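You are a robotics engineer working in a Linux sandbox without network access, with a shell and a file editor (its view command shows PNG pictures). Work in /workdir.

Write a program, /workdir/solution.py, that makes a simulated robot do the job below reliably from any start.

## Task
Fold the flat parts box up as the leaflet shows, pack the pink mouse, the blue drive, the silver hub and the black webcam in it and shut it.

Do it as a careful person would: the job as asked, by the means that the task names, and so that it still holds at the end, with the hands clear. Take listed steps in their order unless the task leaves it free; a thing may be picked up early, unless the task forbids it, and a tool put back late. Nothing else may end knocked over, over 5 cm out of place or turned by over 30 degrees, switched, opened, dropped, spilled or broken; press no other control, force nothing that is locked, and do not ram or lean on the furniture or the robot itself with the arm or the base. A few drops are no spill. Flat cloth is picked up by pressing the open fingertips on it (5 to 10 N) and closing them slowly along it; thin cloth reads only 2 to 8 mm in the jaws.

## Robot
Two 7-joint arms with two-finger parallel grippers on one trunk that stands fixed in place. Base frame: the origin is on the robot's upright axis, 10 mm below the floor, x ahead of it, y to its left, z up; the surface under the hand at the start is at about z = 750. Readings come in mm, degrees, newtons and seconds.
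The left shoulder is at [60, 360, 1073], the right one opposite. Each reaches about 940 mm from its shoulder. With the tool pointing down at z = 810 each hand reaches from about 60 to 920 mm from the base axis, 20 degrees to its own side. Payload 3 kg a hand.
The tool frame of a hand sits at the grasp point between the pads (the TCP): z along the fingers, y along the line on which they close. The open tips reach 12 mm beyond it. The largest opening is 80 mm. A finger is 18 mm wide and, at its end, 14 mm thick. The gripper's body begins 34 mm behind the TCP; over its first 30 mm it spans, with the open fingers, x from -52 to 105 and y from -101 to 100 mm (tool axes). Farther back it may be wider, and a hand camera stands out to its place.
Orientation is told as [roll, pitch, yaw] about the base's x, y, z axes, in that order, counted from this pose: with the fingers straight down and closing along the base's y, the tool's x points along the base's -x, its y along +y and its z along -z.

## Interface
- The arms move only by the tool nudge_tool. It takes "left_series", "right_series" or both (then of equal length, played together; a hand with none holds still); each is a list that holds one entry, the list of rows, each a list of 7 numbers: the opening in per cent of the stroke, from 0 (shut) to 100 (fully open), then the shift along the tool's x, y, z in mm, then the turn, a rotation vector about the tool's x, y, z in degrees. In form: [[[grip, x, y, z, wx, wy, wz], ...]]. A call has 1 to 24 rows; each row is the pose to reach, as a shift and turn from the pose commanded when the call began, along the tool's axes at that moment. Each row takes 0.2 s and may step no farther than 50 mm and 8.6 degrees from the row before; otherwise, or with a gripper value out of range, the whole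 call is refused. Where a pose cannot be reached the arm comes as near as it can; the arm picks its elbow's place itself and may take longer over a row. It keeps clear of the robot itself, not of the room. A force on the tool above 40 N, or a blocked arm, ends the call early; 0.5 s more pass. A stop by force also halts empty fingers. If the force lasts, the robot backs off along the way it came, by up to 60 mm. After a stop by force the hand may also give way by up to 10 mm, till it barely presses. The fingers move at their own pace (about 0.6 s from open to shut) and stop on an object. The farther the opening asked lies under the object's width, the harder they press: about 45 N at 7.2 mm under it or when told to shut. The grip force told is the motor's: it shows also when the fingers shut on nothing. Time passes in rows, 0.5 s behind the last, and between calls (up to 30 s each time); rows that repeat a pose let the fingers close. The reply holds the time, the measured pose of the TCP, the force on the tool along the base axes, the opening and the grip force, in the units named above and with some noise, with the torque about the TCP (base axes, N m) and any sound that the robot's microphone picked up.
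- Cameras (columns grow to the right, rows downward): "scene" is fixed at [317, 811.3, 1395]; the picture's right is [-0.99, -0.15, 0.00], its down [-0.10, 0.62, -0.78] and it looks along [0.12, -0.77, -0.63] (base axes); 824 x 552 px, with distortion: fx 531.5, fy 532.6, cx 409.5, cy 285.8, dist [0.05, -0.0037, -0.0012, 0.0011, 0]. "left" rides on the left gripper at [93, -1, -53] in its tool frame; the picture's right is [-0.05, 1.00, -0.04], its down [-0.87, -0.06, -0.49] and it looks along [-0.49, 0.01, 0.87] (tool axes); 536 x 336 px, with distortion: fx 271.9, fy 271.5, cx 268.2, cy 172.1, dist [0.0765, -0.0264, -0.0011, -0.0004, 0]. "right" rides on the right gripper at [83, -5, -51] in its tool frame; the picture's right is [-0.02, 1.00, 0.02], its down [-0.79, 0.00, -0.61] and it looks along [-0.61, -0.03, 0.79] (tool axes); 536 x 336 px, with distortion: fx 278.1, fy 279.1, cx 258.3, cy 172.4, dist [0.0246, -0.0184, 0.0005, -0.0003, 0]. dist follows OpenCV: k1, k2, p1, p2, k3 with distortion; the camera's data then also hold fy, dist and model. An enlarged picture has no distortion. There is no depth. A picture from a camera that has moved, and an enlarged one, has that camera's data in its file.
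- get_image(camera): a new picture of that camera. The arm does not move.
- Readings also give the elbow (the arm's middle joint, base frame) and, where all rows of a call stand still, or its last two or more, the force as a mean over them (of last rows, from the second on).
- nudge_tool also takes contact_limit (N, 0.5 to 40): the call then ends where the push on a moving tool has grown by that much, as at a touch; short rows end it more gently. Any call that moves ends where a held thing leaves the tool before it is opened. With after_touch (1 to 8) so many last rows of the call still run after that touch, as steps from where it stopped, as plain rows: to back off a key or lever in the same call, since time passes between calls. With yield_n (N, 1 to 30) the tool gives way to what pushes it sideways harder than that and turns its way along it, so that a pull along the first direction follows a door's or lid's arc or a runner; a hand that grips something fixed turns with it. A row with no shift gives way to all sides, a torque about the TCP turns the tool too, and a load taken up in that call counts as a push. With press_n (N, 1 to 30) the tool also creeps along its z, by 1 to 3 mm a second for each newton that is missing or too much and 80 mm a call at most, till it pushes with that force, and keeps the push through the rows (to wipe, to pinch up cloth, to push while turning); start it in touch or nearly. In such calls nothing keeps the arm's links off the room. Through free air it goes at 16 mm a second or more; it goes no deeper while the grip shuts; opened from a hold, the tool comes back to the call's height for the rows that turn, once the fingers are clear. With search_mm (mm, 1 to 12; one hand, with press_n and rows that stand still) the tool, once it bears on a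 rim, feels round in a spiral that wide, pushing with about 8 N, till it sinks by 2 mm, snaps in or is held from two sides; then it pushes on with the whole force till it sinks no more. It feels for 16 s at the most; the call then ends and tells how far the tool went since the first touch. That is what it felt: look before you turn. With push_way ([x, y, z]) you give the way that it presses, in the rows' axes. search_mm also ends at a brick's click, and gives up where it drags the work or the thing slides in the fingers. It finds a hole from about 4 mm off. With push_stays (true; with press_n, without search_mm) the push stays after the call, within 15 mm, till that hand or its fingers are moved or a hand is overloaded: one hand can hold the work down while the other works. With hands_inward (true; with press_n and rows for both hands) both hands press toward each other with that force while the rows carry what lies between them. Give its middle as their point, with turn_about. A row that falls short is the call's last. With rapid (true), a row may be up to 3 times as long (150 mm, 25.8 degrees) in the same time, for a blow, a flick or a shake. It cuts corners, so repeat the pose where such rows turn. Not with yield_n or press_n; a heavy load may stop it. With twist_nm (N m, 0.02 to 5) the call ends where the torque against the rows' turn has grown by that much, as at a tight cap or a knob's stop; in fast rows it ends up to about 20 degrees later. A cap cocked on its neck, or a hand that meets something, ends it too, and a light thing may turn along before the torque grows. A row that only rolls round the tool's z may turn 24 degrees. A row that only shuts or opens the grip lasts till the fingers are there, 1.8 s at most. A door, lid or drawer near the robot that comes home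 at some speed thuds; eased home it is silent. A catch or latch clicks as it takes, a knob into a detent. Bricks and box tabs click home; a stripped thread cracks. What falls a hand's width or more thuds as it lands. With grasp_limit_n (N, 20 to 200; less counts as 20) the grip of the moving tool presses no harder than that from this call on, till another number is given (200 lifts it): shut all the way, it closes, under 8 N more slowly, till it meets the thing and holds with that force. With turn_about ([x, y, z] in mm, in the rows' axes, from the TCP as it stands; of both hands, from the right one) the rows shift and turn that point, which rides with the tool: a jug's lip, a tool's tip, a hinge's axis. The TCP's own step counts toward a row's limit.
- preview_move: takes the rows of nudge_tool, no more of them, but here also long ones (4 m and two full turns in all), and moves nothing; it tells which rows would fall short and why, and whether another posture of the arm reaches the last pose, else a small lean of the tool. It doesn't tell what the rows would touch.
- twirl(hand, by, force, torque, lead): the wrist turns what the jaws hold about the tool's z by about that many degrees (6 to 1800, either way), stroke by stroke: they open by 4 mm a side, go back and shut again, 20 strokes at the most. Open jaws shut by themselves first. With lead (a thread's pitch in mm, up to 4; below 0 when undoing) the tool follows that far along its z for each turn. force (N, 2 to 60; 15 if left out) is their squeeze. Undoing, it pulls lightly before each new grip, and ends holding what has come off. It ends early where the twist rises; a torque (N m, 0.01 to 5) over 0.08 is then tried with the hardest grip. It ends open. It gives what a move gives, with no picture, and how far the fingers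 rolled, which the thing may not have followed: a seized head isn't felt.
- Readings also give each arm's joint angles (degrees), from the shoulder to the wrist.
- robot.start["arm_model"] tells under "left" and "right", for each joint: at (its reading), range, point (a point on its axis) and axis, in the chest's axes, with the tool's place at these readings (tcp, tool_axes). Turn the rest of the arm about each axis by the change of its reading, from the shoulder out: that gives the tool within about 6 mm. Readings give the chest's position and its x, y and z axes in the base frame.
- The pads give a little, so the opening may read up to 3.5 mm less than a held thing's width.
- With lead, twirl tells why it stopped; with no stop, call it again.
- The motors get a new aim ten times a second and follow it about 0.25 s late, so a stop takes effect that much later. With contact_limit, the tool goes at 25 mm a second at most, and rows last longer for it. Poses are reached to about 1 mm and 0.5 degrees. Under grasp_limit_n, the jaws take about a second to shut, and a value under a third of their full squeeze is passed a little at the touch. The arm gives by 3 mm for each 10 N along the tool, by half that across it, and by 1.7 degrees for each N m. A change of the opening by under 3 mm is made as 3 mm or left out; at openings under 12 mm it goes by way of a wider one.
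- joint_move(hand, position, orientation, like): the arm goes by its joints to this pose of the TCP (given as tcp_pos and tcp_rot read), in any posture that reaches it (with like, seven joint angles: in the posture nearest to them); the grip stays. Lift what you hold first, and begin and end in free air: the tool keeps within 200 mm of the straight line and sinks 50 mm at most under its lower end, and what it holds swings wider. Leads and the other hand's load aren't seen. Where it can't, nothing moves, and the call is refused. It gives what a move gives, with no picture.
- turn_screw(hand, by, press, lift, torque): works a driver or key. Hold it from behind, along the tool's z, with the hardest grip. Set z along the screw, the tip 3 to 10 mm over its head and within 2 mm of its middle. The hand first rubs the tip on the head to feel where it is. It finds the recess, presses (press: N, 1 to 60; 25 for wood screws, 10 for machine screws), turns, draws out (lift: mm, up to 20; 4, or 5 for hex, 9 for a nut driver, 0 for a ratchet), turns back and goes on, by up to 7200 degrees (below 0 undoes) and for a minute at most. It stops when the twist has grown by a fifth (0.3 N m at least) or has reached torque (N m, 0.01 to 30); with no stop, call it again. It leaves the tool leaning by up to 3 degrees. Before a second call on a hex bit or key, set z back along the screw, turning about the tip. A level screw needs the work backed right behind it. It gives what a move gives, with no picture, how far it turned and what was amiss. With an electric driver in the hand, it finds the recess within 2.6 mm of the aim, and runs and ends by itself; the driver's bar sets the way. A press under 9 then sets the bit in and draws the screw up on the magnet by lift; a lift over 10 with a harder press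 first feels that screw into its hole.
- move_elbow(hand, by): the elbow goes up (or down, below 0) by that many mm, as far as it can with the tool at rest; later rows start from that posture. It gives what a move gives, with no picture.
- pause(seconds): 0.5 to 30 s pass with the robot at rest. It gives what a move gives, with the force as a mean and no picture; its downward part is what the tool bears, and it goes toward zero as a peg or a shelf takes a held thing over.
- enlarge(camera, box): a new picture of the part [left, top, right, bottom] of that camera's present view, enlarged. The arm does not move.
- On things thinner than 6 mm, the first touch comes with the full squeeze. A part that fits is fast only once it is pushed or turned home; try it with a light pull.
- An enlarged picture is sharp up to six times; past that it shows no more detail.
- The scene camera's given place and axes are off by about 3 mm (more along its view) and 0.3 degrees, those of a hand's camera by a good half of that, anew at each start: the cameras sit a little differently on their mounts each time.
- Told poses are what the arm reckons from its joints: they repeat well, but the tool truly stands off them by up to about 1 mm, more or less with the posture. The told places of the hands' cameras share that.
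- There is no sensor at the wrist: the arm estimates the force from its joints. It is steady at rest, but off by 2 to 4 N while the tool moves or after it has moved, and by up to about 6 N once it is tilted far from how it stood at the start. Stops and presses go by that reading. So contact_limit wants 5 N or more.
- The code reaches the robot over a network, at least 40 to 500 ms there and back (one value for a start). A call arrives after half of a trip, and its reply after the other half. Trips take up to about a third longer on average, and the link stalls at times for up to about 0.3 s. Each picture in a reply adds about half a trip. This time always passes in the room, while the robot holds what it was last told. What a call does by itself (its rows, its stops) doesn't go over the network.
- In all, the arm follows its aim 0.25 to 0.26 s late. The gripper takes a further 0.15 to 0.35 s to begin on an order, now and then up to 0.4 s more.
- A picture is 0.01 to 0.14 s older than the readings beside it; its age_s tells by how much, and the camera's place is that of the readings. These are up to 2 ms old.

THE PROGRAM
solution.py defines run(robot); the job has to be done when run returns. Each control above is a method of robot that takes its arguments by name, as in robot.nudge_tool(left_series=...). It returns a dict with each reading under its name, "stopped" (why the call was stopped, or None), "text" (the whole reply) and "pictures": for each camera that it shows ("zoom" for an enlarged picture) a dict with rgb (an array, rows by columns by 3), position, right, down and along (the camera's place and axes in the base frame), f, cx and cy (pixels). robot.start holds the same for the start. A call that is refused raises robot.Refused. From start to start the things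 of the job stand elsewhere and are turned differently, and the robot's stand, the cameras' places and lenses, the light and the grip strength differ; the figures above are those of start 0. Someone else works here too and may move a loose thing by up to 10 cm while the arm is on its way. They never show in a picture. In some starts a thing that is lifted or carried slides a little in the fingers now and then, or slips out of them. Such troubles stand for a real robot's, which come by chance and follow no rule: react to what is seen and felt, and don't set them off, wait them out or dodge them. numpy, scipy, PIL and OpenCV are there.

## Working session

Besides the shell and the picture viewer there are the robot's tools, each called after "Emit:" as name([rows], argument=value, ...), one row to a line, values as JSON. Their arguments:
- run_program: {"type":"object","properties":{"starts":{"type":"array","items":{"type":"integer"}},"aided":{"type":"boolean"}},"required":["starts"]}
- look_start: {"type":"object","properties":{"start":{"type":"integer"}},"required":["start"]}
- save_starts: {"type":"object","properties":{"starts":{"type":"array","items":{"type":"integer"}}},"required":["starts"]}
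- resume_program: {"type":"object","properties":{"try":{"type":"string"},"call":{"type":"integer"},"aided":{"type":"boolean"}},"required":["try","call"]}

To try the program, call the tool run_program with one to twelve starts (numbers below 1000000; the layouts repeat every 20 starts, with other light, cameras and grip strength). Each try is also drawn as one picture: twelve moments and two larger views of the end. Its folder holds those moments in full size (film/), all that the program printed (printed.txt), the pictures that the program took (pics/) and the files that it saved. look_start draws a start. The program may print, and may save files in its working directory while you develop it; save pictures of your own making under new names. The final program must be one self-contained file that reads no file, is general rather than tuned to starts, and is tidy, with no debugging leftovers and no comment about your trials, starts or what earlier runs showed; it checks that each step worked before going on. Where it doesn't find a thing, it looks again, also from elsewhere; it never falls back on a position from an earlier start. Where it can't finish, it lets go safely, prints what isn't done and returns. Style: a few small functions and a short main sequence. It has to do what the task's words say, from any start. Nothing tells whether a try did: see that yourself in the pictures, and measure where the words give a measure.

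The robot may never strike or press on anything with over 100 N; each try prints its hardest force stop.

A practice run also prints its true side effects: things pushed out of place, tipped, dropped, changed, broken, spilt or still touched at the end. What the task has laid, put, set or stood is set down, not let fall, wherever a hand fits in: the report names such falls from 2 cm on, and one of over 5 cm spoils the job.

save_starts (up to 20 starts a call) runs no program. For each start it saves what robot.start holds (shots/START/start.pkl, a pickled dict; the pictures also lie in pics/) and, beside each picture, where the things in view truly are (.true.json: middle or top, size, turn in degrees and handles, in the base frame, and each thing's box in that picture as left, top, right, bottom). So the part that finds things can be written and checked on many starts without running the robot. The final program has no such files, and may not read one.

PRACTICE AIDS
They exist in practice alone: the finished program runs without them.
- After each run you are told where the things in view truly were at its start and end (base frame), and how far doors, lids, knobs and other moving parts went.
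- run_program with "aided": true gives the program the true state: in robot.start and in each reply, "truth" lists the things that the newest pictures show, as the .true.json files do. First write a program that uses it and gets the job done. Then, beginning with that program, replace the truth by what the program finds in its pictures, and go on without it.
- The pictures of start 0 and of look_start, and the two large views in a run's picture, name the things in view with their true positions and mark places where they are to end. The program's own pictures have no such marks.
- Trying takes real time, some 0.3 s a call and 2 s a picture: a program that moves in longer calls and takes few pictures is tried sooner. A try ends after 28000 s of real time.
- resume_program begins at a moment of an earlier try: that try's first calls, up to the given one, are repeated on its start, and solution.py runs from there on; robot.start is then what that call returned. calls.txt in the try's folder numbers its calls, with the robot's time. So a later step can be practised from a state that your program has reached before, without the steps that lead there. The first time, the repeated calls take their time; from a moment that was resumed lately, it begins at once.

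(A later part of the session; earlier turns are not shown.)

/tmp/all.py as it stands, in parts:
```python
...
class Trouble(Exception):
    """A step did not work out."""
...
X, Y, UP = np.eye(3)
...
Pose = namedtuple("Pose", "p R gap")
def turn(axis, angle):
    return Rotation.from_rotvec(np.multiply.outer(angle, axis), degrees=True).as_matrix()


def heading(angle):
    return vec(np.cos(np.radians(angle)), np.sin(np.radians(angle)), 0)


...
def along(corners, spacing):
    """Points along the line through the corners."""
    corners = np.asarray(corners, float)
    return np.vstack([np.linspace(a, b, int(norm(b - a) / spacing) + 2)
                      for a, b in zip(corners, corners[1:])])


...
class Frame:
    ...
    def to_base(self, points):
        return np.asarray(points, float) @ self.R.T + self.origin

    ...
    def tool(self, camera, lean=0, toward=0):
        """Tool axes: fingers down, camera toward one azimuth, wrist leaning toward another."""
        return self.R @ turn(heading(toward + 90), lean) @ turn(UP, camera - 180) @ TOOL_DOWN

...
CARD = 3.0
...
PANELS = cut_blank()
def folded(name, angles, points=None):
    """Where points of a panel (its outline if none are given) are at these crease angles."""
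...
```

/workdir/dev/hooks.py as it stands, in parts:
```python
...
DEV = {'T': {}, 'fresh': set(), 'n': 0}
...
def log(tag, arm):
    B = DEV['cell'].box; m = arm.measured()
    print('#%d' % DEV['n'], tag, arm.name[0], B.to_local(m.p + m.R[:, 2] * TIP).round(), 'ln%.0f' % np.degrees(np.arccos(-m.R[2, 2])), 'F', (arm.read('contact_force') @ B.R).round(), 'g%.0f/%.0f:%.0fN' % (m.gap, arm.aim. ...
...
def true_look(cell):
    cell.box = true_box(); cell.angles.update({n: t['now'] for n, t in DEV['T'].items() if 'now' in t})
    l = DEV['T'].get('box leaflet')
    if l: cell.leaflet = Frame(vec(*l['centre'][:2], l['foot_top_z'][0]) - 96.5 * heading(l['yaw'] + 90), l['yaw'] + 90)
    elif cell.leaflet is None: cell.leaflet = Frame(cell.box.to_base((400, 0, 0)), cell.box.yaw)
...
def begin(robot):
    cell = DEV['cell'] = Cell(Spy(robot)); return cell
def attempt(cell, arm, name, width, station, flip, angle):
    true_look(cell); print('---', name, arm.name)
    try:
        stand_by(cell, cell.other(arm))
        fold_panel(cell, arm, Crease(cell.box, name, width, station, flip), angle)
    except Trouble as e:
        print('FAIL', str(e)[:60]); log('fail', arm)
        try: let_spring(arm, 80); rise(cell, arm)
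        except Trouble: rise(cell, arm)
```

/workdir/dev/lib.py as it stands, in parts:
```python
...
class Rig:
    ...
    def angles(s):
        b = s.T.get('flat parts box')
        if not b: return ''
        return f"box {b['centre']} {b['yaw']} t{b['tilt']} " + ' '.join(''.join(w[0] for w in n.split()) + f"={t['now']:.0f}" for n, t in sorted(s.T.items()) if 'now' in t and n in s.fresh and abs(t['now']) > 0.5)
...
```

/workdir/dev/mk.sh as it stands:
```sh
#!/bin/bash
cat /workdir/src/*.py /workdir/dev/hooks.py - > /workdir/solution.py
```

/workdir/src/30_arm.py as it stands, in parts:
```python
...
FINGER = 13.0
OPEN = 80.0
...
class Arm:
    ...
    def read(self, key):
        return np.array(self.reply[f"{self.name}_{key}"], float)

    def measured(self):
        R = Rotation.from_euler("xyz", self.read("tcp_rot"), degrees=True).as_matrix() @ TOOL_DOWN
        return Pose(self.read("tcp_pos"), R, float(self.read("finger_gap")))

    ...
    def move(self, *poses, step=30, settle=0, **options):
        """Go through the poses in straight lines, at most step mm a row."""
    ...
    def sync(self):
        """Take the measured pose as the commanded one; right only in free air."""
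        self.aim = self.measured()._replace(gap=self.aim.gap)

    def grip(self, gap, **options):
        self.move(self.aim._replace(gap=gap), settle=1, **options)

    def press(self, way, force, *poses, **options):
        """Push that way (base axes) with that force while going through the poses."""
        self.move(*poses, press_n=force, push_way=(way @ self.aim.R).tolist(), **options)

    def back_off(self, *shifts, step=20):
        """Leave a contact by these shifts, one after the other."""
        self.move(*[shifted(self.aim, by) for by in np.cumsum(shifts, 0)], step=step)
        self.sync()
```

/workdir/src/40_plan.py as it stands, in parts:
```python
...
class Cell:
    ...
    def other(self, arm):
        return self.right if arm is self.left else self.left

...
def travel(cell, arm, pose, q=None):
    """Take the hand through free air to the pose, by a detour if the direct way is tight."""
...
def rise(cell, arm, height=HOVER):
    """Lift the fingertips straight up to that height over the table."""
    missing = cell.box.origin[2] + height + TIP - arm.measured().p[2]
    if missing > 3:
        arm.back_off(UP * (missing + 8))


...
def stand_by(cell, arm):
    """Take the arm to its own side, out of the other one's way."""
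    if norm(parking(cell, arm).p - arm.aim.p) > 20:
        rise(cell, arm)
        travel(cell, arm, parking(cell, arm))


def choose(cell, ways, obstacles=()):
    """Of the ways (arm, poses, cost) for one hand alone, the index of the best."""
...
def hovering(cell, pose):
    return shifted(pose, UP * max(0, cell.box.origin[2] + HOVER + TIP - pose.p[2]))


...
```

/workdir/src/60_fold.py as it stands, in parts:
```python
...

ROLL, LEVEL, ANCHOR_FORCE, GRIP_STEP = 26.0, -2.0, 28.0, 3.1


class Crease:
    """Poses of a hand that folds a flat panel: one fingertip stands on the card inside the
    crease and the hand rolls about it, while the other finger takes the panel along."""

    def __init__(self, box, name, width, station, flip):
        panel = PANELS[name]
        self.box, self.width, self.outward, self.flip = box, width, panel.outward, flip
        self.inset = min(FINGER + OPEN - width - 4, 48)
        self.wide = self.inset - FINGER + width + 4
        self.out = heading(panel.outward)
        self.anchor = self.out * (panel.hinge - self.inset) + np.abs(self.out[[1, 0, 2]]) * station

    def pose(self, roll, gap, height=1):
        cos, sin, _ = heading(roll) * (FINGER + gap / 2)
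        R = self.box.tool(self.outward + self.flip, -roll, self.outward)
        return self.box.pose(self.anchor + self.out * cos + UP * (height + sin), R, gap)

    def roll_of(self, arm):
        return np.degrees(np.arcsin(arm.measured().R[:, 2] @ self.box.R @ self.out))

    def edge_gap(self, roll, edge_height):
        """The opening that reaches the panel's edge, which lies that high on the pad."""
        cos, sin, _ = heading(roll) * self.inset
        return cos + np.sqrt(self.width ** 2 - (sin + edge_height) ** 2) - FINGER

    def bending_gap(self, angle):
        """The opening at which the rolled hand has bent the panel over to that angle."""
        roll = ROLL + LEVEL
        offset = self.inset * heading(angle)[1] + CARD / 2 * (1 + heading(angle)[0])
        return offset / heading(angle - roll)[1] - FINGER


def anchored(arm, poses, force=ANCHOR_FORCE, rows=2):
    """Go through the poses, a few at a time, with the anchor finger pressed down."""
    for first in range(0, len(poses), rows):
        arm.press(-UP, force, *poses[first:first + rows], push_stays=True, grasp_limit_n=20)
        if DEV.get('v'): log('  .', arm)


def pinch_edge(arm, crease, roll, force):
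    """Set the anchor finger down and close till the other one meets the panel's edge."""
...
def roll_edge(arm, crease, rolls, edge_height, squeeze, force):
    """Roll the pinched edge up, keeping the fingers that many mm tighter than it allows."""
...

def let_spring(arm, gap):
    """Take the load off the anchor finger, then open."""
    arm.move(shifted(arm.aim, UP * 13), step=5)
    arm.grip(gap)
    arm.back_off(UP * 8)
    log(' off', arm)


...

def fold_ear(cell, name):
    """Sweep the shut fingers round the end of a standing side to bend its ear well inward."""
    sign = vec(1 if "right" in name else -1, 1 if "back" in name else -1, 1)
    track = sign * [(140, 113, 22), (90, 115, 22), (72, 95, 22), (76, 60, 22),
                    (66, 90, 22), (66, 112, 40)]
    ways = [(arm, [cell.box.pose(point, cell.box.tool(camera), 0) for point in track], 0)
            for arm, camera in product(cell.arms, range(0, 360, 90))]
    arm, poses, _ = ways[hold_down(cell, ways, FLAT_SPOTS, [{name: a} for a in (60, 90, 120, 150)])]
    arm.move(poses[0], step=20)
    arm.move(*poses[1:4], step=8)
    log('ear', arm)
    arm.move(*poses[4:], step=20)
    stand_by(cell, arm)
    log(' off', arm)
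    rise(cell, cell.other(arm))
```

Emit:
run_program(starts=[5], aided=true)

```text
start 5: the program ran to its end; ended at 163 s after 108 calls; force stops 0; side effects: sp box hangs over the edge; picture: runs/053_start5/film.png
truly, at the start (base frame, mm): flat parts box middle [512.0, 245.0, 739.0], turned -13.0 degrees; pink mouse middle [396.0, -223.0, 754.0], turned 66.0 degrees; flat parts box inside top [512.0, 247.0, 741.0], turned -13.0 degrees; blue drive middle [602.0, -51.0, 746.0], turned 83.0 degrees; silver hub middle [564.0, -283.0, 747.0], turned -108.0 degrees; black webcam middle [495.0, -42.0, 750.0], turned -64.0 degrees; flat parts box front wall middle [489.0, 143.0, 739.0], turned to -0.0 degrees (shut 90.0, open 0.0); flat parts box wall top middle [484.0, 118.0, 739.0], turned to -0.0 degrees (shut 90.0, open 0.0); flat parts box left side middle [391.0, 272.0, 739.0], turned to -0.0 degrees (shut 90.0, open 0.0); flat parts box left front ear middle [368.0, 168.0, 739.0], turned to -0.0 degrees (shut 90.0, open 0.0); flat parts box inner wall middle [478.0, 93.0, 739.0], turned to 0.0 degrees (shut 90.0, open 0.0); flat parts box back wall middle [535.0, 347.0, 739.0], turned to -0.0 degrees (shut 90.0, open 0.0); flat parts box right side middle [633.0, 218.0, 739.0], turned to 0.0 degrees (shut 90.0, open 0.0); flat parts box right front ear middle [610.0, 114.0, 739.0], turned to -0.0 degrees (shut 90.0, open 0.0); flat parts box left back ear middle [414.0, 373.0, 739.0], turned to 0.0 degrees (shut 90.0, open 0.0); flat parts box right back ear middle [656.0, 319.0, 739.0], turned to 0.0 degrees (shut 90.0, open 0.0)
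truly, at the end (base frame, mm): flat parts box middle [440.0, 238.0, 739.0], turned -14.0 degrees; pink mouse middle [396.0, -223.0, 754.0], turned 66.0 degrees; flat parts box inside top [440.0, 240.0, 741.0], turned -14.0 degrees; blue drive middle [602.0, -51.0, 746.0], turned 83.0 degrees; silver hub middle [564.0, -283.0, 747.0], turned -108.0 degrees; black webcam middle [495.0, -42.0, 750.0], turned -64.0 degrees; flat parts box lid flap middle [506.0, 512.0, 757.0], turned to 85.3 degrees (shut 90.0, open 0.0); flat parts box lid middle [487.0, 436.0, 739.0], turned to 0.0 degrees (shut 90.0, open 0.0); flat parts box right lid wing middle [585.0, 416.0, 756.0], turned to 81.9 degrees (shut 90.0, open 0.0); flat parts box left lid wing middle [377.0, 465.0, 739.0], turned to 0.0 degrees (shut 90.0, open 0.0); flat parts box back wall middle [464.0, 340.0, 739.0], turned to -0.0 degrees (shut 90.0, open 0.0); flat parts box right back ear middle [581.0, 311.0, 751.0], turned to 0.0 degrees (shut 90.0, open 0.0); flat parts box left back ear middle [344.0, 368.0, 740.0], turned to 0.5 degrees (shut 90.0, open 0.0); flat parts box right side middle [557.0, 210.0, 752.0], turned to 32.8 degrees (shut 90.0, open 0.0); flat parts box left side middle [319.0, 267.0, 739.0], turned to 0.0 degrees (shut 90.0, open 0.0); flat parts box front wall middle [416.0, 137.0, 739.0], turned to 0.0 degrees (shut 90.0, open 0.0)
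truly, parts that move: flat parts box front wall turns from 90 (shut) to 0 (open) degrees: -0 at the start, -0 to 0.1 on the way, 0 at the end; flat parts box wall top turns from 90 (shut) to 0 (open) degrees: -0 at the start, -0 to -0 on the way, -0 at the end; flat parts box left side turns from 90 (shut) to 0 (open) degrees: -0 at the start, -0 to -0 on the way, 0 at the end; flat parts box left front ear turns from 90 (shut) to 0 (open) degrees: -0 at the start, -0 to -0 on the way, -0 at the end; flat parts box inner wall turns from 90 (shut) to 0 (open) degrees: 0 at the start, 0 to 0 on the way, -0 at the end; flat parts box back wall turns from 90 (shut) to 0 (open) degrees: -0 at the start, -0.1 to 0.1 on the way, -0 at the end; flat parts box right side turns from 90 (shut) to 0 (open) degrees: 0 at the start, 0 to 72.4 on the way, 32.8 at the end; flat parts box right front ear turns from 90 (shut) to 0 (open) degrees: -0 at the start, -0 to -0 on the way, 0 at the end
--- right side left
#13 lifted -1 l [108.  -0.  15.] ln17 F [ 2.  2. 30.] g70/65:17N box 515,244,-13 rs=34
#16  off l [105.   1.  20.] ln18 F [-0.  1. -1.] g80/80:0N box 506,247,-13 rs=13
#19   . l [110.  -1.   2.] ln0 F [-5.  1. 21.] g80/80:0N box 506,247,-13 
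#20   . l [110.  -1.   2.] ln0 F [-4.  1. 20.] g77/77:1N box 507,247,-13 
#21   . l [109.  -1.   2.] ln0 F [-2.  0. 20.] g75/74:6N box 507,247,-13 
#22   . l [108.  -1.   6.] ln5 F [-3. -0. 22.] g74/71:11N box 507,247,-13 rs=22
#23   . l [107.  -1.  10.] ln11 F [-2.  0. 22.] g72/68:15N box 507,247,-13 rs=33
#24   . l [104.  -1.  15.] ln17 F [-3.  1. 23.] g68/65:12N box 507,247,-13 rs=46
#25   . l [100.  -1.  19.] ln24 F [ 1.  2. 22.] g62/58:10N box 507,247,-13 rs=60
#26   . l [96. -1. 22.] ln30 F [-0.  1. 23.] g57/55:4N box 507,247,-13 rs=72
#26 lifted 0 l [96. -1. 22.] ln30 F [-0.  1. 23.] g57/55:4N box 507,247,-13 
#27   . l [95. -1. 21.] ln30 F [ 2.  2. 22.] g53/52:4N box 500,249,-13 rs=65
#28   . l [94. -1. 21.] ln31 F [ 4.  3. 20.] g49/46:6N box 494,251,-14 rs=60
#29   . l [89. -1. 17.] ln29 F [-1.  3. 18.] g38/40:0N box 480,256,-15 rs=34
#30   . l [87. -0. 15.] ln28 F [ 1.  1. 18.] g33/34:0N box 481,256,-14 
#31   . l [86. -1. 13.] ln28 F [ 3.  1. 18.] g26/27:0N box 481,255,-14 
#32   . l [84. -1. 12.] ln27 F [ 3.  2. 18.] g20/21:0N box 482,255,-14 
#33   . l [83. -1. 11.] ln27 F [ 5.  3. 20.] g20/18:0N box 482,255,-14 
#33 bent l [83. -1. 11.] ln27 F [ 5.  3. 20.] g20/18:0N box 482,255,-14 
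#36  off l [79. -0. 22.] ln26 F [0. 1. 1.] g60/60:0N box 463,261,-15 
--- right wing left
#50 lifted 1 l [ 97. 205.  14.] ln17 F [ 2. -3. 31.] g66/60:17N box 465,261,-16 rw=40
#53  off l [ 94. 204.  19.] ln18 F [-1.  2.  0.] g75/75:0N box 460,262,-15 rw=16
#61 lifted 6 l [ 86. 206.  22.] ln30 F [-0. -1. 26.] g52/50:6N box 462,262,-15 rw=79
#68 bent l [ 71. 206.  10.] ln26 F [ 2. -1. 18.] g13/13:0N box 462,261,-15 rw=153
#71  off l [ 68. 205.  22.] ln26 F [1. 2. 1.] g60/60:0N box 447,264,-14 rw=82
--- flap left
#85 lifted -1 l [  1. 278.  14.] ln17 F [-8.  5. 33.] g65/60:18N box 447,265,-14 f=40
#88  off l [  0. 275.  22.] ln18 F [-1.  0. -0.] g76/75:0N box 444,254,-13 f=16
#98 lifted 1 l [  1. 264.  19.] ln29 F [-1.  3. 24.] g45/44:0N box 444,254,-13 f=94
#104 bent l [  0. 252.  10.] ln26 F [-1.  5. 20.] g12/13:0N box 444,255,-14 f=157
#107  off l [ -0. 250.  24.] ln26 F [-0.  0. -0.] g60/60:0N box 440,238,-14 f=85
```

```bash
cd /workdir
python - <<'E'
s = open('src/60_fold.py').read()
a = s.index('def let_spring'); b = s.index('def fold_ear')
s = s[:a] + '''def let_spring(arm, crease, roll, gap):
    """Ease the pinch, take the load off the anchor finger and open."""
    anchored(arm, [arm.aim._replace(gap=max(arm.aim.gap, arm.measured().gap))], 15)
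    arm.move(crease.pose(roll, arm.aim.gap, 11), step=5)
    arm.move(crease.pose(roll, gap, 14), step=6)
    arm.sync()
    log(' off', arm)


def fold_panel(cell, arm, crease, angle, overhang=False):
    """Take a flat panel off the table and bend it over to that angle."""
    travel(cell, arm, hovering(cell, crease.pose(LEVEL, crease.wide)))
    if not overhang:
        pinch_edge(arm, crease, LEVEL, ANCHOR_FORCE)
        roll_edge(arm, crease, np.arange(0, 21, 2), 0, 6, ANCHOR_FORCE)
        let_spring(arm, crease, 20, crease.wide)
    DEV['v'] = DEV.get('v2')
    roll = -9 if overhang else 0.5
    pinch_edge(arm, crease, roll, 22)
    roll_edge(arm, crease, np.arange(ROLL, roll, -3)[::-1], crease.width / 4, 3, 22)
    gaps = np.arange(arm.aim.gap, crease.bending_gap(angle) - 3, -GRIP_STEP)
    anchored(arm, [crease.pose(ROLL, gap + 3)._replace(gap=gap) for gap in gaps], 22)
    log('bent', arm)
    let_spring(arm, crease, ROLL, 55)
    rise(cell, arm); DEV['v'] = 0


''' + s[b:]
open('src/60_fold.py','w').write(s)
h = open('dev/hooks.py').read()
h = h.replace("flip, angle):", "flip, angle, overhang=False):").replace("flip), angle)", "flip), angle, overhang)").replace("let_spring(arm, 80); rise", "arm.back_off(UP * 14); arm.grip(80); rise")
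open('dev/hooks.py','w').write(h)
E
dev/mk.sh <<'E'
def run(robot):
    cell = begin(robot)
    attempt(cell, cell.right, 'left side', 45, 0, 90, 135, True)
    attempt(cell, cell.left, 'right side', 45, 0, 90, 135)
    stand_by(cell, cell.left); true_look(cell)
    for n in ('right front ear', 'left front ear', 'right back ear', 'left back ear'):
        try: fold_ear(cell, n)
        except Trouble as e: print(n, e)
        true_look(cell)
E
```

```text
(no output)
```

Emit:
run_program(starts=[5], aided=true)

```text
start 5: the program ran to its end; ended at 168 s after 80 calls; force stops 2, the hardest at 44 N; side effects: none; picture: runs/054_start5/film.png
truly, at the start (base frame, mm): flat parts box middle [512.0, 245.0, 739.0], turned -13.0 degrees; pink mouse middle [396.0, -223.0, 754.0], turned 66.0 degrees; flat parts box inside top [512.0, 247.0, 741.0], turned -13.0 degrees; blue drive middle [602.0, -51.0, 746.0], turned 83.0 degrees; silver hub middle [564.0, -283.0, 747.0], turned -108.0 degrees; black webcam middle [495.0, -42.0, 750.0], turned -64.0 degrees; flat parts box front wall middle [489.0, 143.0, 739.0], turned to -0.0 degrees (shut 90.0, open 0.0); flat parts box wall top middle [484.0, 118.0, 739.0], turned to -0.0 degrees (shut 90.0, open 0.0); flat parts box left side middle [391.0, 272.0, 739.0], turned to -0.0 degrees (shut 90.0, open 0.0); flat parts box left front ear middle [368.0, 168.0, 739.0], turned to -0.0 degrees (shut 90.0, open 0.0); flat parts box inner wall middle [478.0, 93.0, 739.0], turned to 0.0 degrees (shut 90.0, open 0.0); flat parts box back wall middle [535.0, 347.0, 739.0], turned to -0.0 degrees (shut 90.0, open 0.0); flat parts box right side middle [633.0, 218.0, 739.0], turned to 0.0 degrees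 (shut 90.0, open 0.0); flat parts box right front ear middle [610.0, 114.0, 739.0], turned to -0.0 degrees (shut 90.0, open 0.0); flat parts box left back ear middle [414.0, 373.0, 739.0], turned to 0.0 degrees (shut 90.0, open 0.0); flat parts box right back ear middle [656.0, 319.0, 739.0], turned to 0.0 degrees (shut 90.0, open 0.0)
truly, at the end (base frame, mm): flat parts box middle [502.0, 251.0, 739.0], turned -14.0 degrees; flat parts box inside top [503.0, 253.0, 741.0], turned -14.0 degrees; blue drive middle [602.0, -51.0, 746.0], turned 83.0 degrees; black webcam middle [495.0, -42.0, 750.0], turned -64.0 degrees; flat parts box front wall middle [477.0, 150.0, 739.0], turned to 0.0 degrees (shut 90.0, open 0.0); flat parts box wall top middle [471.0, 125.0, 739.0], turned to -0.1 degrees (shut 90.0, open 0.0); flat parts box inner wall middle [465.0, 100.0, 739.0], turned to 0.1 degrees (shut 90.0, open 0.0); flat parts box right front ear middle [595.0, 118.0, 749.0], turned to -1.5 degrees (shut 90.0, open 0.0); flat parts box right side middle [620.0, 222.0, 750.0], turned to 27.3 degrees (shut 90.0, open 0.0); flat parts box left front ear middle [356.0, 177.0, 739.0], turned to 0.1 degrees (shut 90.0, open 0.0); flat parts box left side middle [382.0, 281.0, 739.0], turned to 0.0 degrees (shut 90.0, open 0.0); flat parts box back wall middle [527.0, 353.0, 739.0], turned to -0.0 degrees (shut 90.0, open 0.0); flat parts box right back ear middle [645.0, 323.0, 749.0], turned to -1.1 degrees (shut 90.0, open 0.0); flat parts box left lid wing middle [441.0, 479.0, 739.0], turned to 0.0 degrees (shut 90.0, open 0.0); flat parts box lid middle [551.0, 449.0, 739.0], turned to 0.0 degrees (shut 90.0, open 0.0); flat parts box left back ear middle [407.0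, 382.0, 739.0], turned to 0.0 degrees (shut 90.0, open 0.0)
truly, parts that move: flat parts box front wall turns from 90 (shut) to 0 (open) degrees: -0 at the start, -0 to 0.1 on the way, 0 at the end; flat parts box wall top turns from 90 (shut) to 0 (open) degrees: -0 at the start, -0.1 to -0 on the way, -0.1 at the end; flat parts box left side turns from 90 (shut) to 0 (open) degrees: -0 at the start, -0 to 8.4 on the way, 0 at the end; flat parts box left front ear turns from 90 (shut) to 0 (open) degrees: -0 at the start, -0 to 0.1 on the way, 0.1 at the end; flat parts box inner wall turns from 90 (shut) to 0 (open) degrees: 0 at the start, 0 to 0.1 on the way, 0.1 at the end; flat parts box back wall turns from 90 (shut) to 0 (open) degrees: -0 at the start, -0 to -0 on the way, -0 at the end; flat parts box right side turns from 90 (shut) to 0 (open) degrees: 0 at the start, 0 to 69.6 on the way, 27.3 at the end; flat parts box right front ear turns from 90 (shut) to 0 (open) degrees: -0 at the start, -2 to -0 on the way, -1.5 at the end
--- left side right
   #10 stopped in row 2 (right hand): 40 N 
FAIL the right arm: stopped in row 2 (right hand): the force on t
#10 fail r [-106.    2.    1.] ln5 F [-1. -1.  4.] g80/71:0N box 516,245,-13 
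--- right side left
#27 lifted -0 l [107.  -0.  16.] ln19 F [-1.  1. 31.] g70/65:18N box 520,245,-13 rs=38
#30  off l [107.   0.  23.] ln20 F [-1.  2. -1.] g80/80:0N box 517,246,-13 rs=15
#40 lifted 0 l [99.  0. 20.] ln26 F [ 1.  2. 22.] g60/58:3N box 519,245,-13 rs=67
   #42 stopped in row 2 (left hand): 44 N 
FAIL the left arm: stopped in row 2 (left hand): the force on the
#42 fail l [100.   0.  23.] ln26 F [1. 3. 4.] g63/49:0N box 501,250,-14 rs=35
plan r [ 140. -113.   34.] cam-90 | hold [ 40. 105.  15.] cam75 lean-0 sw0 spare 20 3.9s
#54 ear r [ 76. -61.  22.] ln0 F [-1. -3.  1.] g0/0:22N box 501,250,-14 rs=27
#57  off r [ 139. -683.  240.] ln0 F [-0. -1. -1.] g0/0:23N box 501,250,-14 
plan r [-140. -113.   34.] cam-90 | hold [  0. 105.  15.] cam45 lean-0 sw0 spare 20 4.9s
   #65 right hand out of reach, approached as far as the arm can: row 13 (row 13: the arm would meet the other arm; short by 6.0 mm and 0.0 degrees)
left front ear the right arm: out of reach
plan l [140. 113.  34.] cam90 | hold [  40. -105.   15.] cam-135 lean-0 sw0 spare 20 2.4s
#76 ear l [76. 60. 22.] ln0 F [0. 1. 1.] g0/0:6N box 502,251,-14 
#79  off l [-78. 184. 241.] ln0 F [ 0.  2. -0.] g0/0:5N box 502,251,-14 
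left back ear the hands find no room for a fold
```

```bash
cd /workdir
dev/mk.sh <<'E'
class Skew(Crease):
    pitch = yaw = 0
    def pose(s, roll, gap, height=1):
        p = Crease.pose(s, roll, gap, height); a = s.box.to_base(s.anchor + UP * height)
        Q = turn(UP, s.yaw) @ turn(p.R[:, 1], s.pitch)
        return Pose(a + Q @ (p.p - a) + UP * 6 * abs(heading(s.pitch)[1]), Q @ p.R, gap)
def run(robot):
    cell = begin(robot); true_look(cell); arm = cell.left; DEV['quiet'] = 1
    stand_by(cell, cell.right)
    c = Skew(cell.box, 'right side', 45, 0, 90)
    travel(cell, arm, hovering(cell, c.pose(LEVEL, c.wide)))
    pinch_edge(arm, c, LEVEL, ANCHOR_FORCE)
    roll_edge(arm, c, np.arange(0, 21, 2), 0, 6, ANCHOR_FORCE)
    let_spring(arm, c, 20, c.wide)
    global log; keep = log; log = lambda *a: 0
    for pitch, yaw in ((0, 0), (15, 0), (0, 8)):
        res = ''
        for k in range(5):
            true_look(cell); c.box = cell.box; c.pitch, c.yaw = pitch, yaw
            try:
                st = 'p'; pinch_edge(arm, c, 0.5, 20); st = 'r'
                roll_edge(arm, c, np.arange(3, 15, 3), 11, 3, 20)
                res += ' ok%.0f' % DEV['T']['right side']['now']; st = 'l'
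                let_spring(arm, c, 12, c.wide)
            except Trouble as e:
                res += ' STOP' + st + str(e).split('limit at')[-1][1:3] + 'g%.0f' % arm.measured().gap
                arm.back_off(UP * 14); arm.grip(80)
        print(pitch, yaw, res)
E
```

```text
(no output)
```

Emit:
run_program(starts=[5], aided=true)

```text
start 5: the program ran to its end; ended at 248 s after 172 calls; force stops 2, the hardest at 40 N; side effects: the hand isn't clear of sp box; picture: runs/055_start5/film.png
truly, at the start (base frame, mm): flat parts box middle [512.0, 245.0, 739.0], turned -13.0 degrees; pink mouse middle [396.0, -223.0, 754.0], turned 66.0 degrees; flat parts box inside top [512.0, 247.0, 741.0], turned -13.0 degrees; blue drive middle [602.0, -51.0, 746.0], turned 83.0 degrees; silver hub middle [564.0, -283.0, 747.0], turned -108.0 degrees; black webcam middle [495.0, -42.0, 750.0], turned -64.0 degrees; flat parts box front wall middle [489.0, 143.0, 739.0], turned to -0.0 degrees (shut 90.0, open 0.0); flat parts box wall top middle [484.0, 118.0, 739.0], turned to -0.0 degrees (shut 90.0, open 0.0); flat parts box left side middle [391.0, 272.0, 739.0], turned to -0.0 degrees (shut 90.0, open 0.0); flat parts box left front ear middle [368.0, 168.0, 739.0], turned to -0.0 degrees (shut 90.0, open 0.0); flat parts box inner wall middle [478.0, 93.0, 739.0], turned to 0.0 degrees (shut 90.0, open 0.0); flat parts box back wall middle [535.0, 347.0, 739.0], turned to -0.0 degrees (shut 90.0, open 0.0); flat parts box right side middle [633.0, 218.0, 739.0], turned to 0.0 degrees (shut 90.0, open 0.0); flat parts box right front ear middle [610.0, 114.0, 739.0], turned to -0.0 degrees (shut 90.0, open 0.0); flat parts box left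 back ear middle [414.0, 373.0, 739.0], turned to 0.0 degrees (shut 90.0, open 0.0); flat parts box right back ear middle [656.0, 319.0, 739.0], turned to 0.0 degrees (shut 90.0, open 0.0)
truly, at the end (base frame, mm): flat parts box middle [475.0, 255.0, 739.0], turned -15.0 degrees; pink mouse middle [396.0, -223.0, 754.0], turned 66.0 degrees; flat parts box inside top [475.0, 257.0, 741.0], turned -15.0 degrees; blue drive middle [602.0, -51.0, 746.0], turned 83.0 degrees; silver hub middle [564.0, -283.0, 747.0], turned -108.0 degrees; black webcam middle [495.0, -42.0, 750.0], turned -64.0 degrees; flat parts box right side middle [594.0, 224.0, 747.0], turned to 19.0 degrees (shut 90.0, open 0.0); flat parts box right back ear middle [620.0, 325.0, 747.0], turned to 0.0 degrees (shut 90.0, open 0.0); flat parts box right front ear middle [567.0, 121.0, 747.0], turned to -0.0 degrees (shut 90.0, open 0.0); flat parts box back wall middle [501.0, 356.0, 739.0], turned to -0.0 degrees (shut 90.0, open 0.0); flat parts box front wall middle [449.0, 154.0, 739.0], turned to 0.0 degrees (shut 90.0, open 0.0); flat parts box wall top middle [442.0, 129.0, 739.0], turned to -0.0 degrees (shut 90.0, open 0.0); flat parts box inner wall middle [436.0, 105.0, 739.0], turned to -0.0 degrees (shut 90.0, open 0.0); flat parts box right lid wing middle [637.0, 426.0, 739.0], turned to 0.0 degrees (shut 90.0, open 0.0); flat parts box lid middle [526.0, 452.0, 739.0], turned to 0.0 degrees (shut 90.0, open 0.0); flat parts box left side middle [355.0, 287.0, 739.0], turned to 0.1 degrees (shut 90.0, open 0.0)
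truly, parts that move: flat parts box front wall turns from 90 (shut) to 0 (open) degrees: -0 at the start, -0 to 0.1 on the way, 0 at the end; flat parts box wall top turns from 90 (shut) to 0 (open) degrees: -0 at the start, -0 to -0 on the way, -0 at the end; flat parts box left side turns from 90 (shut) to 0 (open) degrees: -0 at the start, -0 to 0.1 on the way, 0.1 at the end; flat parts box left front ear turns from 90 (shut) to 0 (open) degrees: -0 at the start, -0 to -0 on the way, -0 at the end; flat parts box inner wall turns from 90 (shut) to 0 (open) degrees: 0 at the start, 0 to 0 on the way, -0 at the end; flat parts box back wall turns from 90 (shut) to 0 (open) degrees: -0 at the start, -0 to -0 on the way, -0 at the end; flat parts box right side turns from 90 (shut) to 0 (open) degrees: 0 at the start, 0 to 42.1 on the way, 19 at the end; flat parts box right front ear turns from 90 (shut) to 0 (open) degrees: -0 at the start, -0 to -0 on the way, -0 at the end
#14 lifted -1 l [107.  -0.  17.] ln19 F [ 2.  1. 29.] g69/65:14N box 515,244,-13 rs=38
#17  off l [107.   0.  24.] ln20 F [-2.  1. -0.] g80/80:0N box 511,246,-13 rs=14
0 0  ok36 ok36 ok36 ok37 ok38
15 0  ok38 ok38 ok39 ok39 ok41
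0 8  ok41 ok42 STOPp40g74 ok42 STOPp40g74
```

```bash
cd /workdir
python - <<'E'
s = open('src/60_fold.py').read()
a = s.index('class Crease'); b = s.index('def fold_ear')
s = s[:a] + '''class Crease:
    """Poses of a hand that folds a panel: one fingertip stands on the card inside the crease
    and the hand rolls about it, while the other finger takes the panel's edge along."""

    def __init__(self, box, name, station, flip, angle=0):
        panel = PANELS[name]
        self.box, self.outward, self.flip, self.out = box, panel.outward, flip, heading(panel.outward)
        self.width = np.max(np.array(panel.outline) @ self.out[:2]) - panel.hinge
        reach, self.edge_height, _ = heading(angle) * self.width
        self.inset = min(FINGER + OPEN - reach - 4, 1.25 * self.width)
        self.wide = self.inset - FINGER + reach + 4
        self.anchor = self.out * (panel.hinge - self.inset) + np.abs(self.out[[1, 0, 2]]) * station

    def pose(self, roll, gap, height=1):
        cos, sin, _ = heading(roll) * (FINGER + gap / 2)
        R = self.box.tool(self.outward + self.flip, -roll, self.outward)
        return self.box.pose(self.anchor + self.out * cos + UP * (height + sin), R, gap)

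    def edge_gap(self, roll, on_pad):
        """The opening that reaches the panel's edge, which lies that high on the pad."""
        cos, sin, _ = heading(roll + LEVEL) * self.inset
        return cos + np.sqrt(max(self.width ** 2 - (sin + on_pad) ** 2, 200)) - FINGER

    def bending_gap(self, angle):
        """The opening at which the rolled hand has bent the panel over to that angle."""
        offset = self.inset * heading(angle)[1] + CARD / 2 * (1 + heading(angle)[0])
        return offset / heading(angle - ROLL - LEVEL)[1] - FINGER


def anchored(arm, poses, force, rows=2):
    """Go through the poses, a few at a time, with the anchor finger pressed down."""
    for first in range(0, len(poses), rows):
        arm.press(-UP, force, *poses[first:first + rows], push_stays=True, grasp_limit_n=20)
        if DEV.get('v'): log('  .', arm)


def roll_edge(arm, crease, first_roll, last_roll, squeeze, force):
    """Set the anchor finger down, pinch the panel's edge by that many mm and roll it up."""
    arm.move(crease.pose(first_roll, crease.wide, 9), step=20)
    arm.move(crease.pose(first_roll, crease.wide), step=3)
    anchored(arm, [arm.aim] * 5, force, 5)
    while arm.read("grip_force") < 3:
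        gap = arm.aim.gap - GRIP_STEP
        if gap < crease.wide - 22:
            raise Trouble("the fingers miss the card's edge")
        anchored(arm, [arm.aim._replace(gap=gap), crease.pose(first_roll, gap)], force)
    on_pad = max(0, crease.edge_height - CARD - (crease.wide + 9) * heading(first_roll)[1])
    offset = arm.measured().gap - crease.edge_gap(first_roll, on_pad)
    poses, aim = [], arm.aim.gap
    for roll in np.arange(last_roll, first_roll + 1, -2.5)[::-1]:
        gap = crease.edge_gap(roll, on_pad) + offset
        aim -= GRIP_STEP * max(0, np.ceil((aim - gap + squeeze) / GRIP_STEP))
        poses.append(crease.pose(roll, gap)._replace(gap=aim))
    anchored(arm, poses, force)
    log('lifted %.0f h%.0f' % (offset, on_pad), arm)


def let_spring(arm, crease, roll, gap):
    """Ease the pinch, take the load off the anchor finger and open."""
    anchored(arm, [arm.aim._replace(gap=max(arm.aim.gap, arm.measured().gap))], 15)
    arm.move(crease.pose(roll, arm.aim.gap, 11), step=5)
    arm.move(crease.pose(roll, gap, 14), step=6)
    arm.sync()
    log(' off', arm)


def fold_panel(cell, arm, name, station, flip, angle, overhang=False):
    """Take a flat panel off the table and bend it over to that angle."""
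    for attempt in range(5):
        true_look(cell)
        rest = cell.angles[name]
        if rest > 60: break
        crease = Crease(cell.box, name, station, flip, rest)
        if not attempt:
            travel(cell, arm, hovering(cell, crease.pose(LEVEL, crease.wide)))
        try:
            if rest < 8 and not overhang:
                roll_edge(arm, crease, LEVEL, 20, 6, ANCHOR_FORCE)
                let_spring(arm, crease, 20, OPEN)
                continue
            roll = np.degrees((crease.edge_height - 18) / 89)
            roll_edge(arm, crease, -7 if rest < 8 else max(roll, 0.5), ROLL, 3, 22)
            if crease.width < 40 or rest > 25:
                gaps = np.arange(arm.aim.gap, crease.bending_gap(angle) - 3, -GRIP_STEP)
                anchored(arm, [crease.pose(ROLL, gap + 3)._replace(gap=gap) for gap in gaps], 20)
                log('bent', arm)
            let_spring(arm, crease, ROLL, OPEN)
        except Trouble as e:
            log('FAIL ' + str(e)[:30], arm); arm.back_off(UP * 14); arm.grip(80)
    rise(cell, arm)


''' + s[b:]
open('src/60_fold.py','w').write(s)
h = open('dev/hooks.py').read()
h = h[:h.index('def attempt')] + '''def attempt(cell, arm, name, *a):
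    true_look(cell); print('---', name, arm.name)
    stand_by(cell, cell.other(arm))
    fold_panel(cell, arm, name, *a)
'''
open('dev/hooks.py','w').write(h)
E
sed -i 's/rest = cell.angles\[name\]/rest = cell.angles.get(name, 0)/' src/60_fold.py
dev/mk.sh <<'E'
def run(robot):
    cell = begin(robot)
    attempt(cell, cell.left, 'right side', 0, 90, 135)
    attempt(cell, cell.right, 'left side', 0, 90, 135, True)
E
```

```text
(no output)
```

Emit:
run_program(starts=[5], aided=true)

```text
start 5: the program ran to its end; ended at 153 s after 104 calls; force stops 1, the hardest at 40 N; side effects: none; picture: runs/056_start5/film.png
truly, at the start (base frame, mm): flat parts box middle [512.0, 245.0, 739.0], turned -13.0 degrees; pink mouse middle [396.0, -223.0, 754.0], turned 66.0 degrees; flat parts box inside top [512.0, 247.0, 741.0], turned -13.0 degrees; blue drive middle [602.0, -51.0, 746.0], turned 83.0 degrees; silver hub middle [564.0, -283.0, 747.0], turned -108.0 degrees; black webcam middle [495.0, -42.0, 750.0], turned -64.0 degrees; flat parts box front wall middle [489.0, 143.0, 739.0], turned to -0.0 degrees (shut 90.0, open 0.0); flat parts box wall top middle [484.0, 118.0, 739.0], turned to -0.0 degrees (shut 90.0, open 0.0); flat parts box left side middle [391.0, 272.0, 739.0], turned to -0.0 degrees (shut 90.0, open 0.0); flat parts box left front ear middle [368.0, 168.0, 739.0], turned to -0.0 degrees (shut 90.0, open 0.0); flat parts box inner wall middle [478.0, 93.0, 739.0], turned to 0.0 degrees (shut 90.0, open 0.0); flat parts box back wall middle [535.0, 347.0, 739.0], turned to -0.0 degrees (shut 90.0, open 0.0); flat parts box right side middle [633.0, 218.0, 739.0], turned to 0.0 degrees (shut 90.0, open 0.0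); flat parts box right front ear middle [610.0, 114.0, 739.0], turned to -0.0 degrees (shut 90.0, open 0.0); flat parts box left back ear middle [414.0, 373.0, 739.0], turned to 0.0 degrees (shut 90.0, open 0.0); flat parts box right back ear middle [656.0, 319.0, 739.0], turned to 0.0 degrees (shut 90.0, open 0.0)
truly, at the end (base frame, mm): flat parts box middle [521.0, 251.0, 739.0], turned -12.0 degrees; pink mouse middle [396.0, -223.0, 754.0], turned 66.0 degrees; flat parts box inside top [522.0, 253.0, 741.0], turned -12.0 degrees; blue drive middle [602.0, -51.0, 746.0], turned 83.0 degrees; silver hub middle [564.0, -283.0, 747.0], turned -108.0 degrees; black webcam middle [495.0, -42.0, 750.0], turned -64.0 degrees; flat parts box left side middle [412.0, 275.0, 759.0], turned to 62.3 degrees (shut 90.0, open 0.0); flat parts box left back ear middle [434.0, 376.0, 759.0], turned to 0.0 degrees (shut 90.0, open 0.0); flat parts box left front ear middle [389.0, 170.0, 759.0], turned to -0.1 degrees (shut 90.0, open 0.0); flat parts box back wall middle [544.0, 353.0, 739.0], turned to -0.0 degrees (shut 90.0, open 0.0); flat parts box front wall middle [499.0, 149.0, 739.0], turned to 0.0 degrees (shut 90.0, open 0.0); flat parts box wall top middle [494.0, 124.0, 739.0], turned to -0.0 degrees (shut 90.0, open 0.0); flat parts box left lid wing middle [454.0, 477.0, 739.0], turned to 0.0 degrees (shut 90.0, open 0.0); flat parts box inner wall middle [488.0, 99.0, 739.0], turned to 0.0 degrees (shut 90.0, open 0.0); flat parts box right side middle [630.0, 228.0, 760.0], turned to 66.3 degrees (shut 90.0, open 0.0); flat parts box lid middle [565.0, 450.0, 739.0], turned to -0.0 degrees (shut 90.0, open 0.0)
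truly, parts that move: flat parts box front wall turns from 90 (shut) to 0 (open) degrees: -0 at the start, -0 to -0 on the way, 0 at the end; flat parts box wall top turns from 90 (shut) to 0 (open) degrees: -0 at the start, -0 to -0 on the way, -0 at the end; flat parts box left side turns from 90 (shut) to 0 (open) degrees: -0 at the start, -0 to 114.3 on the way, 62.3 at the end; flat parts box left front ear turns from 90 (shut) to 0 (open) degrees: -0 at the start, -0.1 to -0 on the way, -0.1 at the end; flat parts box inner wall turns from 90 (shut) to 0 (open) degrees: 0 at the start, 0 to 0 on the way, 0 at the end; flat parts box back wall turns from 90 (shut) to 0 (open) degrees: -0 at the start, -0 to 0.1 on the way, -0 at the end; flat parts box right side turns from 90 (shut) to 0 (open) degrees: 0 at the start, 0 to 125.6 on the way, 66.3 at the end; flat parts box right front ear turns from 90 (shut) to 0 (open) degrees: -0 at the start, -0 to -0 on the way, 0 at the end
--- right side left
#13 lifted -1 h0 l [106.  -0.  17.] ln19 F [ 2.  2. 29.] g69/65:14N box 515,244,-13 rs=38
#16  off l [107.  -0.  25.] ln20 F [-1.  2. -1.] g80/80:0N box 512,245,-13 rs=14
   #21 stopped in row 2 (left hand): 40 N 
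#21 FAIL the left arm: stopped in row 2 l [108.   1.   2.] ln1 F [-1. -0.  2.] g74/74:0N box 512,245,-13 
#33 lifted -2 h7 l [97. -0. 20.] ln25 F [-2.  1. 24.] g60/58:9N box 513,245,-13 rs=66
#36  off l [104.   0.  30.] ln26 F [-1.  2. -1.] g79/80:0N box 509,246,-13 rs=32
#46 lifted -4 h15 l [90. -0. 18.] ln26 F [-1.  3. 22.] g52/52:1N box 508,247,-13 rs=84
#51 bent l [78. -0. 12.] ln26 F [ 7.  3. 18.] g24/24:0N box 508,247,-13 rs=125
#54  off l [98.  0. 29.] ln26 F [-1.  1. -1.] g80/80:0N box 471,259,-15 rs=67
--- left side right
#70 lifted 0 h8 r [-97.   3.  21.] ln25 F [-4. -4. 23.] g61/58:7N box 471,261,-15 ls=65
#73  off r [-106.   -0.   28.] ln26 F [ 1. -1.  0.] g80/80:0N box 474,259,-15 ls=31
#83 FAIL the fingers miss the card's ed r [-94.   3.   3.] ln2 F [-5. -7. 21.] g58/58:2N box 473,261,-15 ls=48
#94 lifted -1 h15 r [-90.   4.  21.] ln27 F [-6. -2. 21.] g58/55:4N box 484,260,-15 ls=78
#100 bent r [-75.   4.  13.] ln26 F [-5. -1. 19.] g24/24:0N box 493,258,-14 ls=114
#103  off r [-97.   0.  30.] ln27 F [ 0. -0.  0.] g80/80:0N box 521,251,-12 ls=62
```

```bash
cd /workdir
python - <<'E'
s = open('src/60_fold.py').read()
s = s.replace('''    anchored(arm, [arm.aim] * 5, force, 5)
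    while arm.read("grip_force") < 3:
        gap = arm.aim.gap - GRIP_STEP
        if gap < crease.wide - 22:
            raise Trouble("the fingers miss the card's edge")
        anchored(arm, [arm.aim._replace(gap=gap), crease.pose(first_roll, gap)], force)
''', '''    first_force = force if first_roll == LEVEL else LIGHT
    anchored(arm, [arm.aim] * 5, first_force, 5)
    while arm.read("grip_force") < 3 and arm.aim.gap > crease.wide - 10:
        gap = arm.aim.gap - GRIP_STEP
        anchored(arm, [arm.aim._replace(gap=gap), crease.pose(first_roll, gap)], first_force)
    anchored(arm, [arm.aim] * 3, force, 3)
''').replace("ROLL, LEVEL, ANCHOR_FORCE, GRIP_STEP = 26.0, -2.0, 28.0, 3.1", "ROLL, LEVEL, ANCHOR_FORCE, LIGHT, GRIP_STEP = 26.0, -2.0, 28.0, 13.0, 3.1")
s = s.replace('''crease.bending_gap(angle) - 3, -GRIP_STEP)
                anchored(arm, [crease.pose(ROLL, gap + 3)._replace(gap=gap) for gap in gaps], 20)
                log('bent', arm)
            let_spring(arm, crease, ROLL, OPEN)''', '''crease.bending_gap(angle) - 7, -GRIP_STEP)
                anchored(arm, [crease.pose(ROLL, gap + 3)._replace(gap=gap) for gap in gaps], 16)
                log('bent', arm)
                arm.back_off(-48 * arm.aim.R[:, 2], step=25)
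                arm.grip(OPEN); log(' off', arm)
            else:
                let_spring(arm, crease, ROLL, OPEN)''')
s = s[:s.index('def fold_ear')] + '''def fold_ear(cell, name):
    """Take an ear by its faces and twist it well past square, pressing the blank down by it."""
    box, side, out = cell.box, PANELS[name].parent, PANELS[name].outward
    spot = [(127 * heading(PANELS[side].outward)[0], 117 * heading(out)[1])]
    sense = np.sign(np.prod(spot))

    def holding(angle, camera, gap, press):
        point = folded(name, {side: 90, name: angle}, spot)[0] - UP * press
        return box.pose(point, box.tool(camera + sense * angle, press / 1.5, -out), gap)

    angles = [*range(0, 141, 10), 146, *range(140, 79, -10)]
    ways = [(arm, [holding(0, camera, 56, 0)] + [holding(a, camera, 0, 3) for a in angles], 0)
            for arm, camera in product(cell.arms, (-90, 90))]
    arm, poses, _ = ways[choose(cell, ways)]
    stand_by(cell, cell.other(arm))
    travel(cell, arm, hovering(cell, poses[0]))
    arm.move(poses[0], step=20)
    arm.grip(0, grasp_limit_n=40)
    log('grip', arm)
    arm.move(*poses[1:17], step=8)
    log('ear', arm)
    arm.move(*poses[17:], step=8)
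    arm.grip(30)
    rise(cell, arm)
    log(' off', arm)


'''
open('src/60_fold.py','w').write(s)
E
dev/mk.sh <<'E'
def run(robot):
    cell = begin(robot)
    attempt(cell, cell.left, 'right side', 0, 90, 135)
    attempt(cell, cell.right, 'left side', 0, 90, 135, True)
    for n in ('left front ear', 'left back ear', 'right front ear', 'right back ear'):
        true_look(cell)
        try: fold_ear(cell, n)
        except Trouble as e: print(n, e)
E
```

```text
(no output)
```

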